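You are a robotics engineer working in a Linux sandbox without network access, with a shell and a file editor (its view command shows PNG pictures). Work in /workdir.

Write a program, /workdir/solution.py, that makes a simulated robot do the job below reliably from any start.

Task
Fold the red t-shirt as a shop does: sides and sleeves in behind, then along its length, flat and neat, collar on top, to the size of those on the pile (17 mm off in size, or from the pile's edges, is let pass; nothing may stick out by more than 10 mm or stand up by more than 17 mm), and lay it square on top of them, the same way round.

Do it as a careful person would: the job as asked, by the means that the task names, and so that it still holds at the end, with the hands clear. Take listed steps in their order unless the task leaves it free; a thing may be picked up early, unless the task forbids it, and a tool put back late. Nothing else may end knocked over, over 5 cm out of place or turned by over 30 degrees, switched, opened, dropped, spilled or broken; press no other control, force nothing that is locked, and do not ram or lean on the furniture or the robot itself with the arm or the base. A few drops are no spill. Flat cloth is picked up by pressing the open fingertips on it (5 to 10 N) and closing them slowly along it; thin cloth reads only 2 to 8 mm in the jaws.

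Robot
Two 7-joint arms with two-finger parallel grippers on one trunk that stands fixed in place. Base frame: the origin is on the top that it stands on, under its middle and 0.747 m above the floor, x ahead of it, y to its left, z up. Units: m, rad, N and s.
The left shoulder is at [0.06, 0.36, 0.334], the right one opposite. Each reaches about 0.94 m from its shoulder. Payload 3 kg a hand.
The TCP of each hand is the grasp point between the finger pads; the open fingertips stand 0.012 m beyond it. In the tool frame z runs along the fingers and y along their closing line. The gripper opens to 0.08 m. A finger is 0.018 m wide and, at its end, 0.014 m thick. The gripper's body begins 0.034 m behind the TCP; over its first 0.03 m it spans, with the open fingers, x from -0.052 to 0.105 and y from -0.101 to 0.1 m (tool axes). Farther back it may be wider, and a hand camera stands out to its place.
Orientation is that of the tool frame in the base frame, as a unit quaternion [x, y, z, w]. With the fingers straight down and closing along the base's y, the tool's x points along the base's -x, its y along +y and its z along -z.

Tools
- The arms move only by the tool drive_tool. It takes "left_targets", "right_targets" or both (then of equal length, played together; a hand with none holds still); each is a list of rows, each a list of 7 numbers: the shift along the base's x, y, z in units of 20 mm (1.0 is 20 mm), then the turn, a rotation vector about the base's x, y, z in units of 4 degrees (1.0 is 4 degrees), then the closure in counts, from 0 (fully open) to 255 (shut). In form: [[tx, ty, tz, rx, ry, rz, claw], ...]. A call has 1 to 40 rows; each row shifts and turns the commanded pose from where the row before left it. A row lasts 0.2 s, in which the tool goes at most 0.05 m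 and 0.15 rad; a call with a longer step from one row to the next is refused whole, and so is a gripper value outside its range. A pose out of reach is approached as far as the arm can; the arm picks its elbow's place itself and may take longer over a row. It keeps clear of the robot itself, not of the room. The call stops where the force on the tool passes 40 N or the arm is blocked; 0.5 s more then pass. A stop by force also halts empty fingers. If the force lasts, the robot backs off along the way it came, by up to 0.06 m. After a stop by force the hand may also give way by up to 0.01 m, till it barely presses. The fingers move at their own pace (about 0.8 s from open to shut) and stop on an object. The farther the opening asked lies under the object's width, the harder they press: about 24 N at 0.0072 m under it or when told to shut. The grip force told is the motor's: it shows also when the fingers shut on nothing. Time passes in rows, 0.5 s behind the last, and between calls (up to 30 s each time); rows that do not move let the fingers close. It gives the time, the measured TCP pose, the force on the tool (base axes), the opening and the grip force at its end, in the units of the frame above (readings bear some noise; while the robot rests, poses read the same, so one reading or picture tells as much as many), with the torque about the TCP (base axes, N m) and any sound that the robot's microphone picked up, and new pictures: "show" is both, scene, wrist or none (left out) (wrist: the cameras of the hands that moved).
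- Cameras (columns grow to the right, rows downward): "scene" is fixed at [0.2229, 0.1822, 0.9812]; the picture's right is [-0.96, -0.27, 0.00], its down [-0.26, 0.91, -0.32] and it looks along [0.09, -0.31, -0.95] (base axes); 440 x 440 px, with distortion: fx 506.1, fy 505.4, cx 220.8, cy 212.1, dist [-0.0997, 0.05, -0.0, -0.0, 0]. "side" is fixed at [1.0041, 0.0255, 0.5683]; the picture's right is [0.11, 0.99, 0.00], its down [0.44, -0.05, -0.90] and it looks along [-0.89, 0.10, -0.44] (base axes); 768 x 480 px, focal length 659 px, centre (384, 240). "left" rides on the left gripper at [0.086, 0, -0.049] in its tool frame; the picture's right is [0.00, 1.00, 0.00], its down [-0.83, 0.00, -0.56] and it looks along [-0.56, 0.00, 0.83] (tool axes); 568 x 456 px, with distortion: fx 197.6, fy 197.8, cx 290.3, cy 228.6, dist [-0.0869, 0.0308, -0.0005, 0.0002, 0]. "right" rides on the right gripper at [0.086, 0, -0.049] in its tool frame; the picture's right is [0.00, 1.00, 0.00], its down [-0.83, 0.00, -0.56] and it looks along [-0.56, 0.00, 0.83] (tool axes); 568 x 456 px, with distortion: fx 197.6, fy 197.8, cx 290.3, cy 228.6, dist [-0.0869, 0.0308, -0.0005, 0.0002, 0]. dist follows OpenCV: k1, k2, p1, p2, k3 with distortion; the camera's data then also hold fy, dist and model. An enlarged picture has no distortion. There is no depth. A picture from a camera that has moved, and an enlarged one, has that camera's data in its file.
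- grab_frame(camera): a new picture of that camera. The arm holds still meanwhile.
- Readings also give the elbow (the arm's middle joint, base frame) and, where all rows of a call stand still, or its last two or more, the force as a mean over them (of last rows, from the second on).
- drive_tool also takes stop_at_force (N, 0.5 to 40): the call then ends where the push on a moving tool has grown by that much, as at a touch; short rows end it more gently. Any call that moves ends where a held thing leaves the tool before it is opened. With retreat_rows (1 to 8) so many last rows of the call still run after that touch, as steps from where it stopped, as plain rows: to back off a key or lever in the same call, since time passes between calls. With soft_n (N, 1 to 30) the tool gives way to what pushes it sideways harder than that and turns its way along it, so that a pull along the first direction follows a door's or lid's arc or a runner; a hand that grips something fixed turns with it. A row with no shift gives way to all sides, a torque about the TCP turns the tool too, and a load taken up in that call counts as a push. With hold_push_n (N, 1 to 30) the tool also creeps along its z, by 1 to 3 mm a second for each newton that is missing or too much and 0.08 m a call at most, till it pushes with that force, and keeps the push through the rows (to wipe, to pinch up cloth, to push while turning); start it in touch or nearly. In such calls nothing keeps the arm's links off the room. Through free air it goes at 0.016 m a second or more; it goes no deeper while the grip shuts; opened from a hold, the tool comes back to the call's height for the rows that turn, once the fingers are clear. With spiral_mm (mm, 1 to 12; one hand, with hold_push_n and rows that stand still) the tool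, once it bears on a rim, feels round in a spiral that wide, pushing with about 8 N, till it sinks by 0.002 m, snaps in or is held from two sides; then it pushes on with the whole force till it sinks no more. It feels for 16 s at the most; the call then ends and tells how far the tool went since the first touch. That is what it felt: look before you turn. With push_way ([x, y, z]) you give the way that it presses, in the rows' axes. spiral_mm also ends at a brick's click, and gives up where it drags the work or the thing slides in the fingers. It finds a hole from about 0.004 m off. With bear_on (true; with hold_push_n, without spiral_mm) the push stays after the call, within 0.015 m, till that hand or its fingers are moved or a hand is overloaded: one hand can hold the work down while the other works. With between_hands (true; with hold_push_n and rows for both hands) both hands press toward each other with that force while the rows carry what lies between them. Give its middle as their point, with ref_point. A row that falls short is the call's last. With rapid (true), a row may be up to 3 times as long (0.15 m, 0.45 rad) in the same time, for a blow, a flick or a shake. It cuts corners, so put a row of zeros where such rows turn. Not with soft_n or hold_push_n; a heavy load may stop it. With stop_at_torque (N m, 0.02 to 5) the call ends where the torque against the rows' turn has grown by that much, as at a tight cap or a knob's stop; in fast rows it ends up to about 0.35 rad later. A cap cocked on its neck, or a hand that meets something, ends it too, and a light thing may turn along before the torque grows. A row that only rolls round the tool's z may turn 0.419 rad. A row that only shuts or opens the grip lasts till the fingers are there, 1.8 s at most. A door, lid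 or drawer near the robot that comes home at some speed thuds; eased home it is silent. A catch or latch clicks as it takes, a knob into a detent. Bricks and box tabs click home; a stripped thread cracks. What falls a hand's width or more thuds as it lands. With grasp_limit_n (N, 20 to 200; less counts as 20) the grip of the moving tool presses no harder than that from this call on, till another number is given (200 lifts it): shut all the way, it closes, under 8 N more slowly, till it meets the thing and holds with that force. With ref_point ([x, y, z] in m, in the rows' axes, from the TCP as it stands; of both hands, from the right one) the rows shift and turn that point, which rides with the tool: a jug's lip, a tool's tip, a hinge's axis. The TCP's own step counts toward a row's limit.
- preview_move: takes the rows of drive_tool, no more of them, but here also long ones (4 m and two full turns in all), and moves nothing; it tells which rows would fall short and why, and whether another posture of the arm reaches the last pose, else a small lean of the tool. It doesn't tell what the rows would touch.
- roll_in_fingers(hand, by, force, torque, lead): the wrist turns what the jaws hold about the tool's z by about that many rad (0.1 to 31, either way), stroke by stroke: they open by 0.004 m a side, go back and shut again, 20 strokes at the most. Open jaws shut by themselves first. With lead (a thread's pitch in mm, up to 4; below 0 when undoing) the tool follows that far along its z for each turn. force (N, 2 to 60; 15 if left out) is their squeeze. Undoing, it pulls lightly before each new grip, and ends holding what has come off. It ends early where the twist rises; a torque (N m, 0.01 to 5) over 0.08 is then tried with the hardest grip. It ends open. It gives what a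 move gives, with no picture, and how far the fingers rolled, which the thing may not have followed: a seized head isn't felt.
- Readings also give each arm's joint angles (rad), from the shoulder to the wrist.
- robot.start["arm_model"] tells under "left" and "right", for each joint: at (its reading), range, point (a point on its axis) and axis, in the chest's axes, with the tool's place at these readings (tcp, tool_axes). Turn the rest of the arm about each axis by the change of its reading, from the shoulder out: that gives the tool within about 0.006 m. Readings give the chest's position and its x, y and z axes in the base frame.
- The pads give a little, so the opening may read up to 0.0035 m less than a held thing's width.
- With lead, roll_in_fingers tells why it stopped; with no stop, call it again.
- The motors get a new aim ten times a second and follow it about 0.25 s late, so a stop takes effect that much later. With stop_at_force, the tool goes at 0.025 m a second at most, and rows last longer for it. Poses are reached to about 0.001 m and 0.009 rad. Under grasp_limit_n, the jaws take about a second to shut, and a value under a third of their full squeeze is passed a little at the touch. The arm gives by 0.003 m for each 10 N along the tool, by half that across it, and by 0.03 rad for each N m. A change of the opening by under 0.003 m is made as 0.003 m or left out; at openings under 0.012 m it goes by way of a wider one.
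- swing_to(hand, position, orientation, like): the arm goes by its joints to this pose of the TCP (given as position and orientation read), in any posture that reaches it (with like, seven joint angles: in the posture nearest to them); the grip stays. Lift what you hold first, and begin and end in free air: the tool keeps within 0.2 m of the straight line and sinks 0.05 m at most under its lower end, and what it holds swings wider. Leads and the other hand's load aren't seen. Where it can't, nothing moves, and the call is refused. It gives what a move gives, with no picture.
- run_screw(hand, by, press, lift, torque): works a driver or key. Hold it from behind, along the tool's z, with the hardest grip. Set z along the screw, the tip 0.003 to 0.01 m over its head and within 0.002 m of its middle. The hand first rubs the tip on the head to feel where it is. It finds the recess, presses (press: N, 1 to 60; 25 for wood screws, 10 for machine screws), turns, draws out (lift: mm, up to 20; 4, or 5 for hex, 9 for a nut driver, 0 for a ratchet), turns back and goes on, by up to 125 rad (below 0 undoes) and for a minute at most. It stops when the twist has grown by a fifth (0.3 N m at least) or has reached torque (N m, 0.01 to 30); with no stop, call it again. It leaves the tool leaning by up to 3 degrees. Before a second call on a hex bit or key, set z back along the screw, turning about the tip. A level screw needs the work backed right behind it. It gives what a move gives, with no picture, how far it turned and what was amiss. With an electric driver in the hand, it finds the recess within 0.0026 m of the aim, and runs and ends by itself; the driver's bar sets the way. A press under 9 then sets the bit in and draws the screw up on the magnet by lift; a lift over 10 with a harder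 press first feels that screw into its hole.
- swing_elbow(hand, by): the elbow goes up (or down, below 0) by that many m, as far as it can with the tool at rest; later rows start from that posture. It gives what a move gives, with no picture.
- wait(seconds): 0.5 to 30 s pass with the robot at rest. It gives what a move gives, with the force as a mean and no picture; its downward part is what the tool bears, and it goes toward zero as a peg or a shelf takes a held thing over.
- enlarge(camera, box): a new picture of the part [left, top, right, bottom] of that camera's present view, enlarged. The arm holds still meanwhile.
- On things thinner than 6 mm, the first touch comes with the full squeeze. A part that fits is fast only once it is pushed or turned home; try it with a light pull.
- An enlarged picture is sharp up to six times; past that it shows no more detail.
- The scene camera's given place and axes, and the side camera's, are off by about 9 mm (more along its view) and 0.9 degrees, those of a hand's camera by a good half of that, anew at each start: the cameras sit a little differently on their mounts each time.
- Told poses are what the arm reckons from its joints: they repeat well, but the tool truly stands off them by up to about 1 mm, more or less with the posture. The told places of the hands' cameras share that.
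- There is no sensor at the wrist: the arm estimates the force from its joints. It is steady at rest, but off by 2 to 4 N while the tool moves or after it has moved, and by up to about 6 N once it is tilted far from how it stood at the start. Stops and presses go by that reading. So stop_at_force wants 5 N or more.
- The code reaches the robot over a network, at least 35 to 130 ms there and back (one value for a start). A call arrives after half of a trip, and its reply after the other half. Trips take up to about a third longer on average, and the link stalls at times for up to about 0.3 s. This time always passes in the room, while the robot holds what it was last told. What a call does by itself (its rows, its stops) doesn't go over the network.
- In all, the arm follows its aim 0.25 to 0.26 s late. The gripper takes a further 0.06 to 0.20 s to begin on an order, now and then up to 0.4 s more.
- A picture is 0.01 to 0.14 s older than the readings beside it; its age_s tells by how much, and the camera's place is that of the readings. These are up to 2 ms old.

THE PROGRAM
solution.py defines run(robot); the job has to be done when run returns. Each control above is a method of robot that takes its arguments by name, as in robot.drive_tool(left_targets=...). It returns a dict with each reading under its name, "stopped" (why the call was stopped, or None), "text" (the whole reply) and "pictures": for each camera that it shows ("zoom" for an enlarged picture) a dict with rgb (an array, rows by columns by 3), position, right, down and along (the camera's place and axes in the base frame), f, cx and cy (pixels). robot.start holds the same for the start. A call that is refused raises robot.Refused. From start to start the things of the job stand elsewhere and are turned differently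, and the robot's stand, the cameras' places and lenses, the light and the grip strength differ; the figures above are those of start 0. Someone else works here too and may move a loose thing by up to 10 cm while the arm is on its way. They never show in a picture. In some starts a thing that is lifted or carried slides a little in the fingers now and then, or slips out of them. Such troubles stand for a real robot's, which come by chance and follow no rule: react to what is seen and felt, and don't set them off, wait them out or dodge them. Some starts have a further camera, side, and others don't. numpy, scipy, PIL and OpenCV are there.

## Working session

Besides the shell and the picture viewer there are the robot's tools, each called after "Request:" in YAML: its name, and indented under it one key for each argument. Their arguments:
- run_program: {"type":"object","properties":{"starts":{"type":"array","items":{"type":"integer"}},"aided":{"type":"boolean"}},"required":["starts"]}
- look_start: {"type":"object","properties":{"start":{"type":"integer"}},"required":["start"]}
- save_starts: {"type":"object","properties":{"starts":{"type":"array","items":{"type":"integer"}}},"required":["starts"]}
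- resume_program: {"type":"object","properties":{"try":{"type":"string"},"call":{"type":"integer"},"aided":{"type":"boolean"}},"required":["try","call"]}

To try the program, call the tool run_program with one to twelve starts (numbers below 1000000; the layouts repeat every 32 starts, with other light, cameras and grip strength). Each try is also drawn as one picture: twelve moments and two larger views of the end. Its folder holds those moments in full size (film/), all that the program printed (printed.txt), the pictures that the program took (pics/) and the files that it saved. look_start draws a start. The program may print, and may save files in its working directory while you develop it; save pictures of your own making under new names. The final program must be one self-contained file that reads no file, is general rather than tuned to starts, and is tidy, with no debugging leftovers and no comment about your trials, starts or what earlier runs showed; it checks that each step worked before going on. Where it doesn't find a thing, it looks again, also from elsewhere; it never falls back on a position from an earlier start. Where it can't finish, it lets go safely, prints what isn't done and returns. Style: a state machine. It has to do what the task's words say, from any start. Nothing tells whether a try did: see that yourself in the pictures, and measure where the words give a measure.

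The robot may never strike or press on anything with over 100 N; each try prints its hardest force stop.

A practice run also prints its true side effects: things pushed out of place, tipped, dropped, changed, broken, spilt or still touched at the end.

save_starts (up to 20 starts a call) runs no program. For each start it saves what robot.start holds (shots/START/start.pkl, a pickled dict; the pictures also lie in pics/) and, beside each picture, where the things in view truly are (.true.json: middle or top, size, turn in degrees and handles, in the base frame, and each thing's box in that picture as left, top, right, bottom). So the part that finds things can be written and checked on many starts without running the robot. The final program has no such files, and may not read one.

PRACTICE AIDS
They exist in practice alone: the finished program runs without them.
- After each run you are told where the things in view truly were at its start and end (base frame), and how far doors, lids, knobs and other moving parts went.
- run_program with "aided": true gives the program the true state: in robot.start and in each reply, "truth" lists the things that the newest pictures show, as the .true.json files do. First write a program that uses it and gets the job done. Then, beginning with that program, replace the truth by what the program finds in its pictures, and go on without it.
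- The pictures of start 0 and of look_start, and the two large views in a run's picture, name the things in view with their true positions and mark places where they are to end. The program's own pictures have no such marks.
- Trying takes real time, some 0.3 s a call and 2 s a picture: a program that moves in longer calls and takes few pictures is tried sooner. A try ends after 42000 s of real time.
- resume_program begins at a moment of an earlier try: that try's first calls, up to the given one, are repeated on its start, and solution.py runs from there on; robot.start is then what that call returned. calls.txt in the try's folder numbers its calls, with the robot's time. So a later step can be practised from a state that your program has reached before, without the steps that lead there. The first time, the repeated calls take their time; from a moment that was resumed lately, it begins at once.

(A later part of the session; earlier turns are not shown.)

```bash
cd /workdir/dev; grep -n -A2 'return_pile\|make_room\|fetch' ../runs/086_start445/notes.txt | cut -c1-170 | grep -v '^--' | head -60; grep -B8 -A3 'blocked' ../runs/086_start434/notes.txt | cut -c1-260 | head -16
```

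```text
8:#45 (m43) make_room t 37.8 w 46 open 0.22 top 0.064
9-   plan 0 cost 0.8 r [0.267, -0.242][24, 30]->[0.43, -0.425, 0.062][24, 30, 0]
10-#72 (m70) inspect t 66.0 w 84 open 0.22 top 0.064
87:#367 (m365) return_pile t 540.2 w 3828 open 0.26 top 0.094
88-   plan 0 cost 1.9 r [0.43, -0.423][30, 29]->[0.263, -0.242, 0.062][30, 29, 0]
89:PRINT return_pile: the pile has not come all the way
90-#380 (m378) recover t 563.2 w 4022 open 0.23 top 0.122
91-#381 (m381) finish t 564.5 w 4023 open 0.23 top 0.122
92:#381 (m381) return_pile t 564.5 w 4023 open 0.23 top 0.122
93-   plan 0 cost 1.2 r [0.396, -0.363][26, 30]->[0.263, -0.242, 0.062][26, 30, 0]
94:PRINT return_pile: the pile has not come all the way
95-#395 (m393) recover t 586.3 w 4202 open 0.21 top 0.116
96-#396 (m396) finish t 587.7 w 4202 open 0.21 top 0.116
97:#396 (m396) return_pile t 587.7 w 4202 open 0.21 top 0.116
98-   plan 0 cost 0.4 r [0.313, -0.293][27, 30]->[0.263, -0.242, 0.062][27, 30, 0]
99:PRINT return_pile: the pile has not come all the way
100-#410 (m408) recover t 606.5 w 4337 open 0.17 top 0.101
101-#411 (m411) finish t 607.9 w 4338 open 0.17 top 0.101
102:#411 (m411) return_pile t 607.9 w 4338 open 0.17 top 0.101
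103-   plan 0 cost 0.4 r [0.311, -0.291][27, 30]->[0.263, -0.242, 0.062][27, 30, 0]
104:PRINT return_pile: the pile has not come all the way
105-#427 (m425) recover t 628.1 w 4487 open 0.16 top 0.101
106-#428 (m428) finish t 629.4 w 4488 open 0.16 top 0.101
107:#428 (m428) return_pile t 629.4 w 4488 open 0.16 top 0.101
108-   plan 0 cost 0.3 r [0.29, -0.283][27, 30]->[0.263, -0.242, 0.062][27, 30, 0]
109-#444 (m442) check_pile t 651.3 w 4602 open 0.15 top 0.102
113:#454 (m454) make_room t 657.8 w 4610 open 0.15 top 0.102
114-   plan 0 cost 0.8 r [0.27, -0.252][22, 30]->[0.392, -0.435, 0.062][22, 30, 0]
115:PRINT make_room: the pile has not come all the way
116-#478 (m476) recover t 685.7 w 4744 open 0.26 top 0.097
117:#479 (m479) make_room t 687.8 w 4745 open 0.26 top 0.097
118-   plan 0 cost 0.3 r [0.335, -0.344][-7, 20]->[0.356, -0.448, 0.062][-7, 20, 0]
119:PRINT make_room: the pile has not come all the way
120-#503 (m501) recover t 712.6 w 4897 open 0.27 top 0.089
121:#504 (m504) make_room t 714.7 w 4898 open 0.27 top 0.089
122-#504 (m504) inspect t 714.7 w 4898 open 0.27 top 0.089
123-#509 (m505) gather t 718.1 w 4902 open 0.27 top 0.089
202:#786 (m782) fetch_pile t 1191.8 w 7192 open 0.25 top 0.06
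203-   plan 0 cost 0.2 r [0.364, -0.45][-9, 14]->[0.406, -0.367, 0.062][-9, 14, 0]
204-#801 (m799) locate_pile t 1211.8 w 7215 open 0.25 top 0.06
227:#902 (m900) return_pile t 1336.5 w 8095 open 0.28 top 0.092
228-   plan 0 cost 1.4 r [0.406, -0.367][25, 30]->[0.266, -0.252, 0.062][25, 30, 0]
229-#915 (m913) check_pile t 1358.4 w 8257 open 0.27 top 0.094
   shut 0.004 0.005
#145 (m145) inspect t 213.1 w 1312 open 0.64 top 0.032
#150 (m146) smooth t 216.7 w 1325 open 0.64 top 0.032
#150 (m146) slide t 216.7 w 1328 open 0.64 top 0.032
   plan 0 cost 3.9 l [0.537, 0.156][-23, 8]->[0.329, 0.113, -0.006][2, 8, 0] r [0.345, 0.012][82, 4]->[0.216, -0.099, -0.006][107, 4, 0]
#158 (m158) inspect t 231.1 w 1431 open 0.65 top 0.033
#163 (m159) smooth t 234.6 w 1436 open 0.65 top 0.033
   plan 0 cost 18.0 r [0.257, -0.149][37, 12]->[0.257, -0.149, -0.006][37, 12, 0] l [0.295, -0.007][-137, -13]->[0.511, 0.2, -0.001][-137, -13, 0]
STOP 168 stopped in row 7 (left hand): the arm was blocked (arm near the other arm); the commanded pose is now the measured one
PRINT smooth: a move was stopped: stopped in row 7 (left hand): the arm was blocked (arm near the other arm); the commanded pose is now the measured one
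#168 (m168) recover t 243.7 w 1451 open 0.65 top 0.033
#171 (m171) inspect t 248.1 w 1464 open 0.65 top 0.033
#176 (m172) smooth t 252.1 w 1469 open 0.65 top 0.033
```

View /workdir/runs/086_start445/film.png

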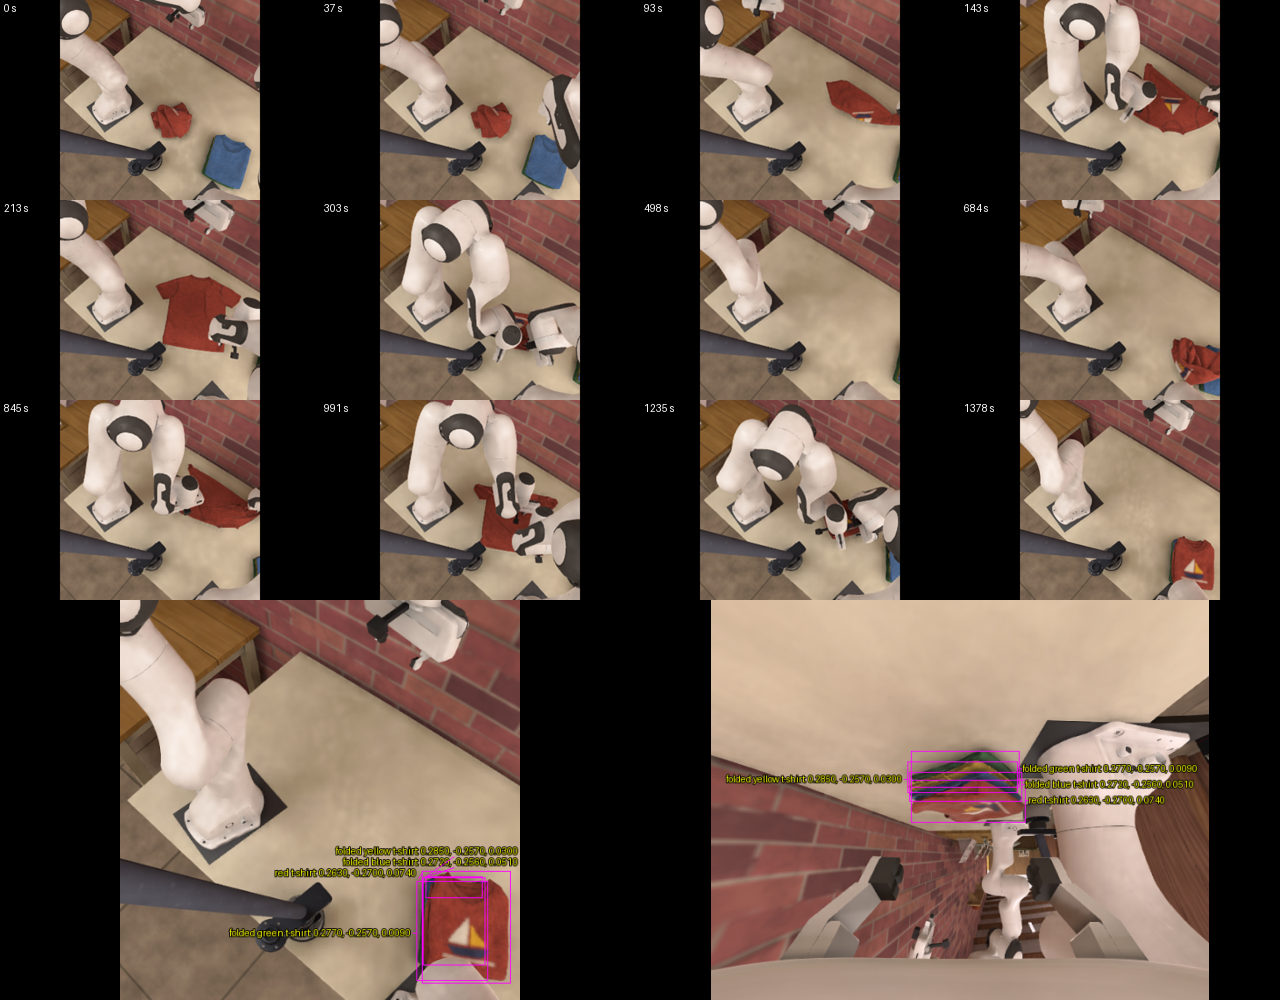

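```bash
mkdir -p /tmp/w; cd /workdir/dev; wc -l m*.py; cat ed.py; grep -n "class Body" -A 260 m10_motion.py
```

```text
    66 m00_head.py
   477 m10_motion.py
   130 m20_camera.py
   315 m30_sight.py
   571 m40_hands.py
   670 m50_job.py
    12 map1.py
    10 mk.py
    13 mkl.py
  2264 total
def sub(f,a,b,new):
    s=open(f).read(); i=s.index(a); j=s.index(b,i) if b else len(s); open(f,'w').write(s[:i]+new+s[j:])
def rep(f,a,b):
    s=open(f).read(); assert s.count(a)==1,(a,s.count(a)); open(f,'w').write(s.replace(a,b))
M0,M1,M2,M3,M4,M5='m00_head.py m10_motion.py m20_camera.py m30_sight.py m40_hands.py m50_job.py'.split()
160:class Body:
161-    """Moves the hands along waypoints, choosing their orientations so that the arms reach and keep clear."""
162-
163-    def __init__(self, robot):
164-        self.robot = robot
165-        chest = np.array(robot.start["chest position"])
166-        self.arms = {h: Arm(robot.start["arm_model"][h], chest) for h in HANDS}
167-        self.walls = [(np.array([-1.0, 0.0]), 0.2)]
168-        self.table = -0.005
169-        self.pile = None
170-        self.last = robot.start
171-        self.now = {h: Stance(np.zeros(6), 0 if self.opening(h) > 0.02 else SHUT, None) for h in HANDS}
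172-        self.take_reading(robot.start, HANDS)
173-
174-    def opening(self, hand):
175-        return self.last[hand + "_opening"]
176-
177-    def measured(self, hand):
178-        """The pose that the hand has, as against the one it is told."""
179-        matrix = Rotation.from_quat(self.last[hand + "_orientation"]).as_matrix()
180-        yaw, pitch, roll = Rotation.from_matrix(matrix @ FINGERS_DOWN).as_euler("ZYX", degrees=True)
181-        return np.r_[self.last[hand + "_position"] + FINGER_END * matrix[:, 2], yaw, pitch, -roll]
182-
183-    def tip(self, hand):
184-        return self.measured(hand)[:3]
185-
186-    def fell_short(self):
187-        return "out of reach" in self.last["text"]
188-
189-    def take_reading(self, reply, reset=()):
190-        self.last = reply
191-        for hand, old in self.now.items():
192-            pose = old.pose
193-            if hand in reset:
194-                pose = self.measured(hand)
195-                pose[3] = old.pose[3] + wrap(pose[3] - old.pose[3])
196-            self.now[hand] = Stance(pose, old.claw, np.array(reply[hand + "_joint angles"]))
197-
198-    def room(self, balls):
199-        """The gaps from an arm's balls to the walls, to the mast, and from its hand and forearm to its own column."""
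200-        moving, radii = balls[..., MOVING, :], BALL_RADII[MOVING]
201-        gaps = [(far - moving[..., :2] @ normal - radii).min(-1) for normal, far in self.walls]
202-        gaps.append(ball_gap(moving, radii, MAST_BALLS[:, :3], MAST_BALLS[:, 3]))
203-        gaps += [ball_gap(balls[..., link, :], BALL_RADII[link] + more, balls[..., COLUMN, :], BALL_RADII[COLUMN])
204-                 for link, more in ((HAND, 0.0), (FOREARM, 0.022))]
205-        return np.stack(gaps, -1)
206-
207-    def margins(self, paths, start, rounds):
208-        """Follows paths on the model. Gives the joint angles and, for each step, what is left to each limit."""
209-        joints, balls, left = {}, {}, {}
210-        for hand, arm in self.arms.items():
211-            if hand not in paths:
212-                balls[hand] = arm.balls(start[hand].q)
213-                continue
214-            q, misses = arm.follow(start[hand].q, paths[hand], rounds)
215-            joints[hand], balls[hand] = q, arm.balls(q)
216-            corners = paths[hand][..., None, :3] + (HAND_CORNERS - FINGER_END * UP) @ np.swapaxes(
217-                rotation(paths[hand]), -1, -2)
218-            floor = corners[..., 2] - np.minimum(self.table, paths[hand][..., 2:3])
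219-            if self.pile is not None:
220-                floor = np.minimum(floor, self.pile.distance(corners))
221-            left.update({(hand, "reach"): arm.slack(q), (hand, "aim"): -misses[..., None],
222-                         (hand, "room"): self.room(balls[hand]), (hand, "floor"): floor})
223-        left["other", "gap"] = ball_gap(balls["left"], BALL_RADII, balls["right"], BALL_RADII)[..., None]
224-        return joints, left
225-
226-    def keys(self, hand, pose, ways):
227-        """The wished poses from this one on, and for each open choice how it changes them."""
228-        poses, choices = [pose], []
229-        for i, way in enumerate(ways, 1):
230-            pose = pose.copy()
231-            pose[:3] = pose[:3] if way.tip is None else way.tip
232-            pose[3] = (pose[3] if way.yaw is None else way.yaw) + way.spin
233-            if way.give is not None:
234-                outward = pose[:2] - self.arms[hand].foot
235-                lean = np.interp(norm(outward), [0.15, 0.22, 0.32, 0.45, 0.7, 0.8, 0.9], [40, 28, 14, 0, 0, -15, -45])
236-                easy = lean * direction(heading(outward) - pose[3]) * (np.array(way.give[1:]) >= 20)
237-                pose[4:] = easy + [way.pitch, way.roll] + norm(way.lean) * direction(heading(way.lean) - pose[3])
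238-                for column, give in enumerate(way.give, 3):
239-                    if give:
240-                        effect = np.zeros((len(ways) + 1, 6))
241-                        for j in range(i, len(ways) + 1):
242-                            later = ways[j - 1]
243-                            if j > i and (later.yaw is not None if column == 3 else later.give is not None):
244-                                break
245-                            effect[j, column] = give
246-                        choices.append((column - 3, effect))
247-            poses.append(pose)
248-        return np.array(poses), choices
249-
250-    @staticmethod
251-    def blend(counts):
252-        """The matrix that spreads key poses evenly over so many steps each."""
253-        marks = np.concatenate([i + np.arange(1, n + 1) / n for i, n in enumerate(counts)])
254-        return np.maximum(0, 1 - np.abs(marks[:, None] - np.arange(len(counts) + 1)))
255-
256-    @staticmethod
257-    def evened(ways):
258-        length = max(len(w) for w in ways.values())
259-        return {h: list(w) + [Way()] * (length - len(w)) for h, w in ways.items()}
260-
261-    def arrange(self, ways, start=None, rounds=7):
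262-        """Settles the open orientations. Gives the cost and waypoints with nothing left open."""
263-        start, ways = start or self.now, self.evened(ways)
264-        keys, effects = {}, []
265-        for hand in ways:
266-            keys[hand], choices = self.keys(hand, start[hand].pose, ways[hand])
267-            effects += [(hand, *choice) for choice in choices]
268-        count = len(effects)
269-        basis = {h: np.array([e * (owner == h) for owner, _, e in effects]).reshape(count, *keys[h].shape) for h in ways}
270-        steps = np.max([np.maximum(np.linalg.norm(np.diff(k[:, :3], axis=0), axis=1) / 0.07,
271-                                   np.abs(np.diff(k[:, 3:], axis=0)).max(axis=1) / 25) for k in keys.values()], axis=0)
272-        opened = np.any([[bool(w.give and any(w.give)) for w in ways[h]] for h in ways], axis=0)
273-        blend = self.blend(np.maximum(np.ceil(steps), 1 + opened).astype(int))
274-
275-        def strains(x):
276-            paths = {h: blend @ (keys[h] + np.tensordot(x, basis[h], 1)) for h in ways}
277-            joints, left = self.margins(paths, start, 2)
278-            parts = [np.maximum(0, MARGINS[kind][0] - value) / MARGINS[kind][1] for (_, kind), value in left.items()]
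279-            for hand, q in joints.items():
280-                parts += [np.diff(q, axis=1) / 1.2, q[:, -1:, 2] / 1.5]
281-            return np.concatenate([x] + [p.reshape(len(x), -1) for p in parts], axis=1)
282-
283-        x = np.zeros(count)
284-        cost = float((strains(x[None]) ** 2).sum())
285-        if cost > 12 and count:
286-            groups = [3 * HANDS.index(hand) + column for hand, column, _ in effects]
287-            trials = np.vstack([x, SCATTER[:, groups]])
288-            costs = (strains(trials) ** 2).sum(axis=1)
289-            x, cost = trials[costs.argmin()], float(costs.min())
290-        for _ in range(rounds if count and cost > 1 else 0):
291-            probe = strains(x + np.vstack([np.zeros(count), 0.02 * np.eye(count)]))
292-            slope = (probe[1:] - probe[0]) / 0.02
293-            trials = np.array([x - np.linalg.solve(slope @ slope.T + damping * np.eye(count), slope @ probe[0])
294-                               for damping in (0.0, 1.0, 4.0, 16.0, 64.0, 256.0, 2000.0, 20000.0)])
295-            costs = (strains(trials) ** 2).sum(axis=1)
296-            gain = cost - costs.min()
297-            if gain > 0:
298-                x, cost = trials[costs.argmin()], float(costs.min())
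299-            if gain < 0.05 + 0.01 * cost:
300-                break
301-        settled = {}
302-        for hand in ways:
303-            poses = (keys[hand] + np.tensordot(x, basis[hand], 1))[1:]
304-            settled[hand] = [Way(p[:3], *p[3:], EXACT, claw=w.claw, rows=w.rows, speed=w.speed)
305-                             for p, w in zip(poses, ways[hand])]
306-        return cost, settled
307-
308-    def rows(self, ways, start=None, strict=False):
309-        """One stance for each row of the move, checked on the model. Raises NoWay.
310-
311-        Unless strict, a limit that is passed already at the start may stay so.
312-        """
313-        start, ways = start or self.now, self.evened(ways)
314-        keys = {h: self.keys(h, start[h].pose, w)[0] for h, w in ways.items()}
315-        counts = np.max([[max(way.rows, norm(step[:3]) / (0.2 * way.speed), norm(step[3:]) / 8.0) - 1e-6
316-                          for way, step in zip(ways[h], np.diff(keys[h], axis=0))] for h in ways], axis=0)
317-        counts = np.ceil(counts).astype(int)
318-        paths = {h: np.vstack([k[:1], self.blend(counts) @ k])[None] for h, k in keys.items()}
319-        joints, left = self.margins(paths, start, 3 if strict else 7)
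320-        for (hand, kind), value in left.items():
321-            _, step, planned, least = MARGINS[kind]
322-            short = (value[0] < (planned if strict else np.minimum(least, value[0, 0] - step / 5))).any(axis=1)
323-            if short.any():
324-                place = paths.get(hand, next(iter(paths.values())))[0, short.argmax(), :3]
325-                raise NoWay(f"not enough {kind} for the {hand} arm near {np.round(place, 2)}")
326-        stances = {}
327-        for hand in ways:
328-            claw, claws = start[hand].claw, []
329-            for way, n in zip(ways[hand], counts):
330-                claw = claw if way.claw is None else way.claw
331-                claws += [claw] * n
332-            stances[hand] = [Stance(*s) for s in zip(paths[hand][0, 1:], claws, joints[hand][0, 1:])]
333-        return stances
334-
335-    def foresee(self, ways, start=None):
336-        """The stances of both hands after these waypoints. Raises NoWay."""
337-        start = start or self.now
338-        stances = self.rows(ways, start)
339-        return {h: stances[h][-1] if h in stances else start[h] for h in HANDS}
340-
341-    def plan(self, options, enough=14.0):
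342-        """Chooses among moves that begin with the hands empty: a later one only where it is much easier. Raises NoWay."""
343-        best, why = None, NoWay("there is no move to choose from")
344-        for swivel in (0.0, 0.5, -0.5):
345-            for index, ways in enumerate(options):
346-                start = dict(self.now)
347-                for hand, (first, *_) in ways.items():
348-                    pose = self.keys(hand, start[hand].pose, [first])[0][1]
349-                    start[hand] = Stance(pose, start[hand].claw, self.arms[hand].posture(pose, swivel))
350-                cost, settled = self.arrange(ways, start)
351-                if best is None or cost < 0.8 * best.cost:
352-                    try:
353-                        start = self.foresee({h: w[:1] for h, w in settled.items()}, start)
354-                        self.rows(settled, start, strict=True)
355-                    except NoWay as refusal:
356-                        why = refusal
357-                        continue
358-                    best = Plan(index, cost, settled, {h: start[h] for h in ways})
359-                    if cost < enough:
360-                        return best
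361-            if best is not None and best.cost < 4 * enough:
362-                break
363-        if best is None:
364-            raise why
365-        return best
366-
367-    def adjust(self, plan, shifts, count):
368-        """Shifts so many last waypoints of these hands in a plan, if there is room for that."""
369-        ways = copy.deepcopy(plan.ways)
370-        for hand, shift in shifts.items():
371-            for way in ways[hand][-count:]:
372-                way.tip = way.tip + at(shift, 0)
373-        with contextlib.suppress(NoWay):
374-            self.rows(ways, {**self.now, **plan.first}, strict=True)
375-            plan.ways = ways
376-
377-    def swing_room(self, stances, order):
378-        """The least clearance while the arms swing by their joints to these stances, one after the other."""
379-        now, gaps = dict(self.now), []
380-        for hand in order:
381-            balls = self.arms[hand].balls(np.linspace(now[hand].q, stances[hand].q, 14)[1:])
382-            others = self.arms[OTHER[hand]].balls(now[OTHER[hand]].q)
383-            gaps += [self.room(balls).min(), ball_gap(balls, BALL_RADII, others, BALL_RADII).min(),
384-                     (balls[:, HAND, 2] - BALL_RADII[HAND]).min() - self.table - 0.05]
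385-            if self.pile is not None:
386-                gaps.append((self.pile.distance(balls[:, HAND]) - BALL_RADII[HAND]).min())
387-            now[hand] = stances[hand]
388-        return min(gaps)
389-
390-    def swing_routes(self, first):
391-        """Stances from which the hands can go straight to these, each with the order to swing there in."""
392-        middle = np.mean([stance.pose[:3] for stance in first.values()], axis=0)
393-        start = {**self.now, **first}
394-        for give, (apart, back, up) in itertools.product((None, FREE), DETOURS):
395-            ways = {h: [Way((1 - back) * s.pose[:3] + back * rest_place(h) + apart * unit(s.pose[:3] - middle) + up * UP, give=give)]
396-                    for h, s in first.items()}
397-            try:
398-                stances = self.foresee(self.arrange(ways, start)[1], start)
399-            except NoWay:
400-                continue
401-            order = max(itertools.permutations(first), key=lambda hands: self.swing_room(stances, hands))
402-            if self.swing_room(stances, order) > 0.003:
403-                yield stances, order
404-
405-    def begin(self, plan):
406-        """Takes the hands to a plan's first waypoints: straight where that leaves the arms at ease, else by swings."""
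407-        for hand, stance in plan.first.items():
408-            self.now[hand].pose[3] += 360 * round((stance.pose[3] - self.now[hand].pose[3]) / 360)
409-        first = {h: w[:1] for h, w in plan.ways.items()}
410-        with contextlib.suppress(NoWay):
411-            self.rows(plan.ways, self.foresee(first), strict=True)
412-            if self.arrange(plan.ways)[0] < 1.3 * plan.cost + 8:
413-                return self.move(first)
414-        for route in self.swing_routes(plan.first):
415-            with contextlib.suppress(NoWay):
416-                stopped = self.swing(*route)
417-                arrived = all(norm(self.now[h].pose[:3] - w[0].tip) < 0.005 for h, w in first.items())
418-                return stopped if stopped or arrived else self.move(first)
419-        self.rows(plan.ways)
420-        return self.move(first)
```

```bash
cd /workdir/dev; sed -n 420,477p m10_motion.py; cat m00_head.py
```

```text
        return self.move(first)

    def swing(self, stances, order):
        for hand in order:
            pose, matrix = stances[hand].pose, rotation(stances[hand].pose)
            try:
                reply = self.robot.swing_to(hand=hand, position=(pose[:3] - FINGER_END * matrix[:, 2]).tolist(),
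                                            orientation=Rotation.from_matrix(matrix).as_quat().tolist(),
                                            like=stances[hand].q.tolist())
            except self.robot.Refused as refusal:
                raise NoWay(f"the {hand} arm can't swing there") from refusal
            self.now[hand].pose = pose.copy()
            self.take_reading(reply, (hand,))
            if reply["stopped"]:
                return reply["stopped"]
        return None

    def raise_elbows(self, hands):
        """Frees those of the arms that have come too close to the robot's body."""
        for hand in [h for h in hands if re.search(h + " hand out of reach.*body", self.last["text"])]:
            with contextlib.suppress(self.robot.Refused):
                self.take_reading(self.robot.swing_elbow(hand=hand, by=0.06), (hand,))

    def move(self, ways, jolts=0, **options):
        """Drives the hands along the waypoints. Gives the reason where the move was stopped, else None.

        The move goes on after a row that fell a little short, and after so many stops by force.
        """
        if any(w.give and any(w.give) for hand in ways for w in ways[hand]):
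            ways = self.arrange(ways)[1]
        stances = self.rows(ways)
        while any(stances.values()):
            reply = self.drive({hand: rows[:40] for hand, rows in stances.items()}, options)
            jolt = re.search(r"row (\d+).*passed its limit", reply["stopped"] or "")
            short = re.search(r"out of reach.*row (\d+)", reply["text"])
            self.take_reading(reply, ways if reply["stopped"] or short else ())
            done, jolts = int(jolt[1]) - 1 if jolt else int(short[1]) if short else 40, jolts - bool(jolt)
            offs = np.abs([self.tip(hand) - rows[:max(done, 1)][-1].pose[:3] for hand, rows in stances.items()])
            if reply["stopped"] and not (jolt and jolts >= 0 and (offs < [0.035, 0.035, 0.006]).all()):
                return reply["stopped"]
            if short and offs.max() > 0.035:
                return "a hand fell short"
            stances = {hand: rows[done:] for hand, rows in stances.items()}
        return None

    def drive(self, stances, options):
        call = dict(options)
        for hand, rows in stances.items():
            poses = np.array([s.pose for s in [self.now[hand]] + rows])
            rots = rotation(poses)
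            shifts = np.diff(poses[:, :3] - FINGER_END * rots[..., 2], axis=0)
            spins = Rotation.from_matrix(rots[1:] @ np.swapaxes(rots[:-1], 1, 2)).as_rotvec()
            if np.linalg.norm(shifts, axis=1).max() > 0.0499 or np.linalg.norm(spins, axis=1).max() > 0.149:
                call["rapid"] = True
            call[hand + "_targets"] = [[*map(float, shift / 0.02), *map(float, np.degrees(spin) / 4), int(s.claw)]
                                       for shift, spin, s in zip(shifts, spins, rows)]
            self.now[hand] = rows[-1]
        return self.robot.drive_tool(**call)
import contextlib
import copy
import itertools
import math
import re

import cv2
import numpy as np
from scipy import ndimage, optimize
from scipy.spatial.transform import Rotation

HANDS = ("left", "right")
OTHER = {"left": "right", "right": "left"}
SIDE = {"left": 1.0, "right": -1.0}
UP = np.array([0.0, 0.0, 1.0])
SHUT = 255


class Trouble(Exception):
    """A step did not work out; the message says what is amiss."""


class NoWay(Trouble):
    """A planned move is out of reach or not clear."""


class Lost(Trouble):
    """The t-shirt is not where the hands look for it."""


class Untidy(Trouble):
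    """The folds came out so badly that the t-shirt has to be spread out again."""


def unit(v):
    v = np.asarray(v, float)
    return v / max(np.linalg.norm(v), 1e-9)


def norm(v):
    return float(np.linalg.norm(v))


def perp(v):
    return np.array([-v[1], v[0]])


def heading(v):
    return math.degrees(math.atan2(v[1], v[0]))


def direction(degrees):
    return np.array([math.cos(math.radians(degrees)), math.sin(math.radians(degrees))])


def wrap(degrees):
    return (degrees + 180.0) % 360.0 - 180.0


def at(xy, z):
    return np.array([xy[0], xy[1], z], float)


def claw_for(opening):
    return max(0, round(SHUT * (1.0 - opening / 0.08)))
```

```bash
cd /workdir/dev; sed -n 1,330p m40_hands.py
```

```text
# ----------------------------------------------------------------------------------------------
# Handling cloth
# ----------------------------------------------------------------------------------------------

# Heights of the fingertips: on the way to cloth, under its surface for a light push, and above that push to skim it.
HOVER, LIGHT_PUSH, SKIM = 0.09, 0.002, 0.005
# With how many newtons a hand pushes on the pile to draw it along, and how far the pile stays behind.
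FIRM_PUSH, LAG = 10, 0.004
# How much of a folded shirt is taken between the fingers to carry it, and how far it then hangs down.
BITE, HANGING = 0.07, 0.183
WORK_AREA = ((-0.1, -0.75), (0.75, 0.75))
# Poses of the left hand for a wide view, as place, yaw and pitch; those of the right hand are opposite.
WIDE_VIEWS = (([0.375, 0.3, 0.49], 0, 22), ([0.33, 0.5, 0.47], 35, 10), ([0.36, 0.22, 0.49], -10, 0))


class Grip:
    """Where to pinch, along which heading the fingers close, and by how many degrees that may be off."""

    def __init__(self, place, closing, play=12, opening=0.03, lean=(0.0, 0.0)):
        self.place, self.closing, self.play = np.asarray(place, float), closing, play
        self.opening, self.lean = opening, lean


def part(ways, first, last=None):
    return {hand: w[first:last] for hand, w in ways.items()}


def skew(ways, closing):
    """By how many degrees the pinch of these waypoints closes off this heading."""
    return (ways[2].yaw - closing) % 180 - 90


def tip_rise(pitch):
    """How high the middle of a pitched fingertip stands when its edge touches."""
    return 0.008 * abs(math.sin(math.radians(pitch)))


def touching(way):
    """Where the middle of the fingertips stands when they touch a waypoint's place with their lower edge."""
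    return way.tip + at(-0.007 * np.clip(way.pitch / 25, -1, 1) * direction(way.yaw), tip_rise(way.pitch))


def excess(*amounts):
    """The sum of the squares of those amounts that are above zero, in square centimetres."""
    return sum(np.maximum(0, 100 * amount) ** 2 for amount in amounts)


def mirrored(half):
    """The corners round a shape, from those along its left half."""
    return np.vstack([half, np.array(half)[::-1] * [1, -1, 1]])


def filled(corners):
    """Places all over the shape with these corners, and last its middle four times; further columns are blended along."""
    corners = np.array(corners, float)
    rim = np.vstack([np.linspace(a, b, int(norm((b - a)[:2]) / 0.08) + 1, endpoint=False)
                     for a, b in zip(corners, np.roll(corners, -1, axis=0))])
    middle = rim.mean(axis=0)
    return np.vstack([rim, (rim[::2] + middle) / 2, [middle] * 4])


def scattered(places, prices, count):
    """The numbers of up to so many of the places, by price, with no two close together."""
    prices, chosen = prices.copy(), []
    while len(chosen) < count and prices.min() < np.inf:
        chosen.append(prices.argmin())
        prices[np.linalg.norm(places - places[chosen[-1]], axis=1) < 0.045] = np.inf
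    return chosen


class Bench:
    """The robot at its table: looks, finds room, and pinches, carries and lets go of cloth."""

    def __init__(self, robot):
        self.robot, self.body = robot, Body(robot)
        self.table = self.pile = None
        self.missed, self.doubt = [], False
        self.camera_shifts = {hand: np.zeros(3) for hand in HANDS}
        self.camera_turns = {hand: np.zeros(3) for hand in HANDS}

    def set_pile(self, pile):
        self.pile = self.body.pile = pile

    # Looking

    def picture(self, hand, data=None):
        picture = Picture(data or self.robot.grab_frame(camera=hand)["pictures"][hand])
        picture.correct(self.body.measured(hand), self.camera_shifts[hand], self.camera_turns[hand])
        return picture

    def enlarged(self, hand, picture, points):
        pixels = np.clip(picture.project(points), 0, picture.size)
        box = np.r_[pixels.min(axis=0), pixels.max(axis=0)].astype(int)
        if (box[2:] - box[:2]).min() < 20:
            return picture
        return self.picture(hand, self.robot.enlarge(camera=hand, box=box.tolist())["pictures"]["zoom"])

    def go(self, ways):
        """Takes empty hands to these waypoints, one for each."""
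        ways = {h: [w] for h, w in ways.items() if norm(self.body.now[h].pose[:3] - w.tip) > 0.01}
        if ways:
            self.begin(self.body.plan([ways]))

    def view(self, place, yaw, pitch):
        """Takes the left hand to this pose, and the right one opposite."""
        self.go({h: Way(np.multiply(place, [1, SIDE[h], 1]), yaw * SIDE[h], pitch, give=EXACT) for h in HANDS})

    def rest(self):
        """Takes the hands to where they see the table from the mast to its edge."""
        deep = np.interp(self.table.far, [0.52, 0.68], [0, 1])
        self.view(rest_place("left") + 0.08 * deep * UP, 0, 18 - 3 * deep)

    def stand_aside(self, hand):
        self.go({hand: Way(np.array([0.31, 0.58 * SIDE[hand], 0.3]), 40 * SIDE[hand], 10, give=EXACT)})

    def look(self, thickness=0.005):
        """The outline of the red shirt on the table, seen by both hands."""
        height = self.table.height + thickness
        self.rest()
        for next_view in (*WIDE_VIEWS, None):
            pictures = {h: self.picture(h) for h in HANDS}
            rough = Outline(pictures.values(), is_red, height, self.table, Grid(*WORK_AREA, 0.005))
            if rough.area > 0.006:
                low, high = rough.points.min(axis=0) - 0.05, rough.points.max(axis=0) + 0.05
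                corners = np.array([[x, y, height] for x in (low[0], high[0]) for y in (low[1], high[1])])
                outline = Outline([self.enlarged(h, p, corners) for h, p in pictures.items()],
                                  is_red, height, self.table, Grid(low, high, 0.0015))
                if outline.area > 0.006:
                    return outline
            if next_view:
                self.view(*next_view)
        raise Lost("the red t-shirt is not in sight")

    def look_down(self, place, height, shifts=(0.0,)):
        """Close pictures of this place from above, with a hand shifted sideways by so much for each."""
        hand = self.nearest_first(place)[0]
        bearing = heading(place - self.body.arms[hand].foot)
        upright, slanted = ([{hand: [Way(at(Frame(place, yaw).place([ahead, shift]), height + 0.25), yaw, pitch, give=EXACT)
                                     for shift in shifts]} for yaw in bearing + np.array([0, 30, -30, 70, -70])]
                            for ahead, pitch in ((0.063, 18), (-0.01, 0)))
        plan = self.body.plan(upright if self.cost(upright) < math.inf else slanted)
        corners = np.array([at(place + 0.2 * direction(a), height) for a in range(0, 360, 30)])
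        self.begin(plan)
        pictures = [self.enlarged(hand, self.picture(hand), corners)]
        for way in plan.ways[hand][1:]:
            self.check(self.body.move({hand: [way]}))
            pictures.append(self.enlarged(hand, self.picture(hand), corners))
        return pictures

    def measure_pile(self, shifts=(0.0,)):
        """Measures the pile from close above, and from its new place if it has been moved. Gives the pictures."""
        for _ in range(3):
            aim = self.pile.middle
            pictures = self.look_down(aim, self.pile.top, shifts)
            self.pile.measure(pictures[-1:], self.table)
            if norm(self.pile.middle - aim) < 0.04:
                break
        return pictures

    def look_at_pile(self, *colours, pictures=None):
        """The outline of what lies on the pile, for each of these colours."""
        middle, top = self.pile.middle, self.pile.top
        pictures, grid = pictures or self.look_down(middle, top), Grid(middle - 0.2, middle + 0.2, 0.0015)
        return [Outline(pictures, colour, top + 0.011, self.table, grid) for colour in colours]

    def unmoved(self, outline, hand, place):
        """Whether the hand's camera still sees the outline round this place."""
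        grid = Grid(place[:2] - 0.08, place[:2] + 0.08, 0.002)
        picture = self.picture(hand)
        rgb, seen = grid.flatten(picture, outline.height)
        seen &= picture.unhidden(np.dstack([grid.xy, np.full(grid.shape, outline.height)])) & outline.shows(grid.xy)
        inside = seen & (outline.grid.sample(outline.plain, grid.xy) > 0.012)
        outside = seen & (outline.depth(grid.xy) < -0.02)
        if not outside.any():
            return True
        red = is_red(*tones(rgb, outside))
        return (inside & ~red).sum() <= 0.15 * inside.sum() and (outside & red).sum() <= 0.15 * outside.sum()

    # Finding room

    def awkward(self, hand, xy, height):
        """A rough price for bringing the fingertips to these places."""
        arms = self.body.arms
        own, other, mast = (np.linalg.norm(xy - p, axis=-1) for p in (arms[hand].foot, arms[OTHER[hand]].foot, 0))
        passing = (xy[..., 0] - arms[hand].foot[0]) / own * norm(arms["left"].foot - arms["right"].foot)
        amounts = [np.interp(height, [0.1, 0.33], [0.235, 0.15]) - own, (own - 0.74) / 3, own - 0.86, 0.22 - other,
                   (0.16 - passing) * (own > 0.65),
                   np.interp(height, [0.1, 0.2], [0.16, 0.13]) - mast, (0.1 - self.pile.beside(xy)) * (height < 0.04)]
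        return (excess(*amounts, *[xy @ normal + 0.12 - far for normal, far in self.body.walls])
                + 0.05 * (height < 0.1) * excess(0.31 - own, 0.25 - mast))

    def crowded(self, xy, margin=0.0, overhang=0.0):
        """A rough price for laying cloth at these places."""
        return excess(0.015 + margin - overhang - self.table.inset(xy), 0.03 + margin + self.table.beyond_sides(xy),
                      2 * (0.015 + margin - self.pile.beside(xy)),
                      5 * (0.075 + margin - np.linalg.norm(xy, axis=-1)),
                      1.5 * (margin - beside_plates(xy)))

    def sites(self, angles, cloth, hands, price=None, count=3):
        """The frames that leave the most room, the best one first.

        In the frame's own axes, cloth lists the corners with the overhang allowed there, and hands lists
        each hand's places with their heights. price adds to that, by origin and angle.
        """
        origins = Grid((0.0, -0.5), (0.68, 0.5), 0.0125).xy.reshape(-1, 2)
        angles, cloth = np.array(angles, float), filled(cloth)
        cloth[-4:, 2] = -0.07  # with its middle near the edge, cloth slides off the table
        prices = np.zeros((len(angles), len(origins)))
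        for row, angle in zip(prices, angles):
            turn = Frame((0, 0), angle)
            row += 0.5 * self.crowded(origins[:, None] + turn.place(cloth[:, :2]), overhang=cloth[:, 2]).sum(axis=1)
            good = row < row.min() + 150
            row[good] += price(origins[good], angle) if price else 0
            for hand, places in hands.items():
                places = np.array(places, float)
                row[good] += self.awkward(hand, origins[good, None] + turn.place(places[:, :2]), places[:, 2]).sum(axis=1)
            row[~good] = np.inf
        found, dearest = [], 2 * prices.min() + 30
        while len(found) < count and prices.min() < dearest:
            i, j = np.unravel_index(prices.argmin(), prices.shape)
            found.append(Frame(origins[j], angles[i]))
            prices[np.ix_(np.abs(wrap(angles - angles[i])) < 12, np.linalg.norm(origins - origins[j], axis=1) < 0.03)] = np.inf
        return found

    def routes(self, shifts, cloth=None):
        """For each of these shifts of the pile, a price for drawing it there and the shift at which the route bends."""
        rim = self.pile.frame.place(packet_pattern()[::4])
        bends = shifts[:, None] * [[0.5, 0.5], [1, 0], [0, 1], [1, 0.4], [0.4, 1]]
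        prices = 0
        for stop in (bends / 3, 2 * bends / 3, bends, *(bends + share * (shifts[:, None] - bends) for share in (0.3, 0.6, 1))):
            rims = rim + stop[:, :, None]
            plate_gap = np.minimum(beside_plates(rim).min() - 0.003 + 0.2 * np.linalg.norm(stop, axis=-1, keepdims=True), 0.018)
            prices += excess(plate_gap - beside_plates(rims), 0.07 - np.linalg.norm(rims, axis=-1),
                             -0.03 - self.table.inset(rims), cloth.depth(rims) + 0.02 if cloth else 0).max(axis=-1)
        prices += 0.5 * excess(0.004 - self.table.inset(rims), self.table.beyond_sides(rims)).max(axis=-1)
        prices = 20 * prices + 30 * (np.linalg.norm(bends, axis=-1) + np.linalg.norm(shifts[:, None] - bends, axis=-1))
        return prices.min(axis=1), bends[np.arange(len(shifts)), prices.argmin(axis=1)]

    def open_place(self, hand):
        """The middle of the free part of the table."""
        ring = [[*(0.15 * direction(a)), 0] for a in range(0, 360, 45)]
        return self.sites([0], ring, {hand: [[0, 0, 0]]},
                          lambda origins, _: 20 * np.linalg.norm(origins - [0.32, 0], axis=1), 1)[0].origin

    # Moving

    @staticmethod
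    def check(stopped):
        if stopped:
            raise Trouble(f"a move was stopped: {stopped}")

    def begin(self, plan):
        """Takes the hands to the start of a plan, by way of free air where they are hemmed in."""
        for escape in (self.lift, self.withdraw):
            with contextlib.suppress(NoWay):
                return self.check(self.body.begin(plan))
            escape()
        return self.check(self.body.begin(plan))

    def easy_grip(self, hand, place, opening, lean=(0.0, 0.0)):
        """A grip for which the hand may stand as it suits the arm."""
        return Grip(place, heading(place - self.body.arms[hand].foot) + 90, 60, opening, lean)

    def pinching(self, grips, carry, level=None):
        """The ways to take these grips, carry them along these waypoints and let go: one for each turn of the hands."""
        level, choices = self.table.height if level is None else level, []
        for hand, grip in grips.items():
            bearing = heading(grip.place - self.body.arms[hand].foot)
            end = next(way.tip for way in reversed(carry[hand]) if way.tip is not None)
            leave = [Way(claw=claw_for(grip.opening)), Way(end + 0.03 * UP),
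                     Way(end + 0.05 * UP + 0.06 * unit(rest_place(hand) - end), give=FREE)]
            choices.append([[Way(at(grip.place, level + HOVER), bearing + turn, give=(grip.play, 20, 0), lean=grip.lean),
                             Way(at(grip.place, level + 0.03)), Way(at(grip.place, level), claw=claw_for(grip.opening))]
                            + carry[hand] + leave
                            for turn in sorted((wrap(grip.closing + k - bearing) for k in (90, -90)), key=abs)])
        return [dict(zip(grips, ways)) for ways in itertools.product(*choices)]

    def drawing(self, hand, grip, middle):
        """The ways to lift cloth that lies round this middle by one grip, and to lay it down across the table."""
        cloth = mirrored([[0, 0.07, 0], [0.12, 0.11, 0.02], [0.3, 0.1, 0.03], [0.52, 0.02, 0]])
        hands = {hand: [[-0.03, 0, 0.53], [0.45, 0, 0.07], [0.52, 0, 0], [0.535, 0, 0]], OTHER[hand]: [[0, 0, 0]]}
        level, across, options = self.table.height, 90 * SIDE[hand], []
        for site in self.sites(across + np.arange(-45, 46, 5), cloth, hands, lambda origins, angle: (
                ((angle - across) / 30) ** 2 + 0.1 * excess(-SIDE[hand] * origins[:, 1] - 0.22)
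                + 10 * np.linalg.norm(origins + 0.26 * direction(angle) - [0.33, 0], axis=1)), 4):
            ways = [Way(at((grip.place + middle) / 2, level + 0.2), give=FREE),
                    Way(at(site.place([-0.03, 0]), level + 0.53), give=FREE), Way(rows=2),
                    Way(at(site.place([0.08, 0]), level + 0.42), give=FREE),
                    Way(at(site.place([0.45, 0]), level + 0.07), give=FREE),
                    Way(at(site.place([0.52, 0]), level + 0.02), give=FREE)]
            options += self.pinching({hand: grip}, {hand: ways})
        return options

    def spreading(self, grips, turns, margin):
        """The ways to hang cloth between two grips and lay it down away from the robot, to within a margin of the edge.

        The fingers close by so many degrees off the line between the hands.
        """
        apart = norm(grips["left"].place - grips["right"].place)
        half = np.clip(0.44, apart + 0.005, apart + 0.06) / 2
        cloth = mirrored([[0, 0.16, 0], [0.15, 0.17, 0], [0.3, 0.22, 0.11]])
        hands = {h: [[-0.04, SIDE[h] * half, 0.33], [0.28, SIDE[h] * half, 0.02], [0.17, SIDE[h] * half, 0.02],
                     [0, SIDE[h] * 0.15, 0]] for h in HANDS}
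        level, options = self.table.height, []
        for site in self.sites(range(-30, 31, 5), cloth, hands, lambda origins, angle: (
                (angle / 15) ** 2 + 20 * np.linalg.norm(origins - [0.16, 0], axis=1)
                + 200 * np.maximum(0, 0.33 - self.table.inset(origins)))):
            room = min(self.table.inset(site.place([0, side * half])) for side in (1, -1))
            end = min(0.28, (room - margin) / (site.axes[0] @ self.table.normal))
            path = [(0.12, 0.365, 0.24), (-0.04, 0.365, 0.24), (-0.01, 0.29, 0.14), (end, 0.305 - end, 0.24)]
            last = end - 0.3 * (0.28 - end)
            ways = {h: [Way(at(site.place([along, SIDE[h] * half]), level + height), give=FREE, speed=speed)
                        for along, height, speed in path] + [Way(at(site.place([last, SIDE[h] * half]), level + 0.02))]
                    for h in HANDS}
            for hand, turn in zip(HANDS, turns):
                ways[hand][0].spin = wrap(site.angle + 90 * SIDE[hand] + turn - grips[hand].closing)
            options += self.pinching(grips, ways)
        return options

    def folding(self, spans, closing, opening, thickness):
        """The ways to fold with both hands. Each span is a place to pinch and the place to lay it on."""
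        def apart(start):
            outward = start - spans[:, 0].mean(axis=0)
            return np.interp(norm(outward), [0.06, 0.13], [22, 0]) * unit(outward)

        def grip(start, end):
            """Both fingers bear, the outer one a little more. After misses they open wider, and then close the other way."""
            misses = self.misses(start)
```

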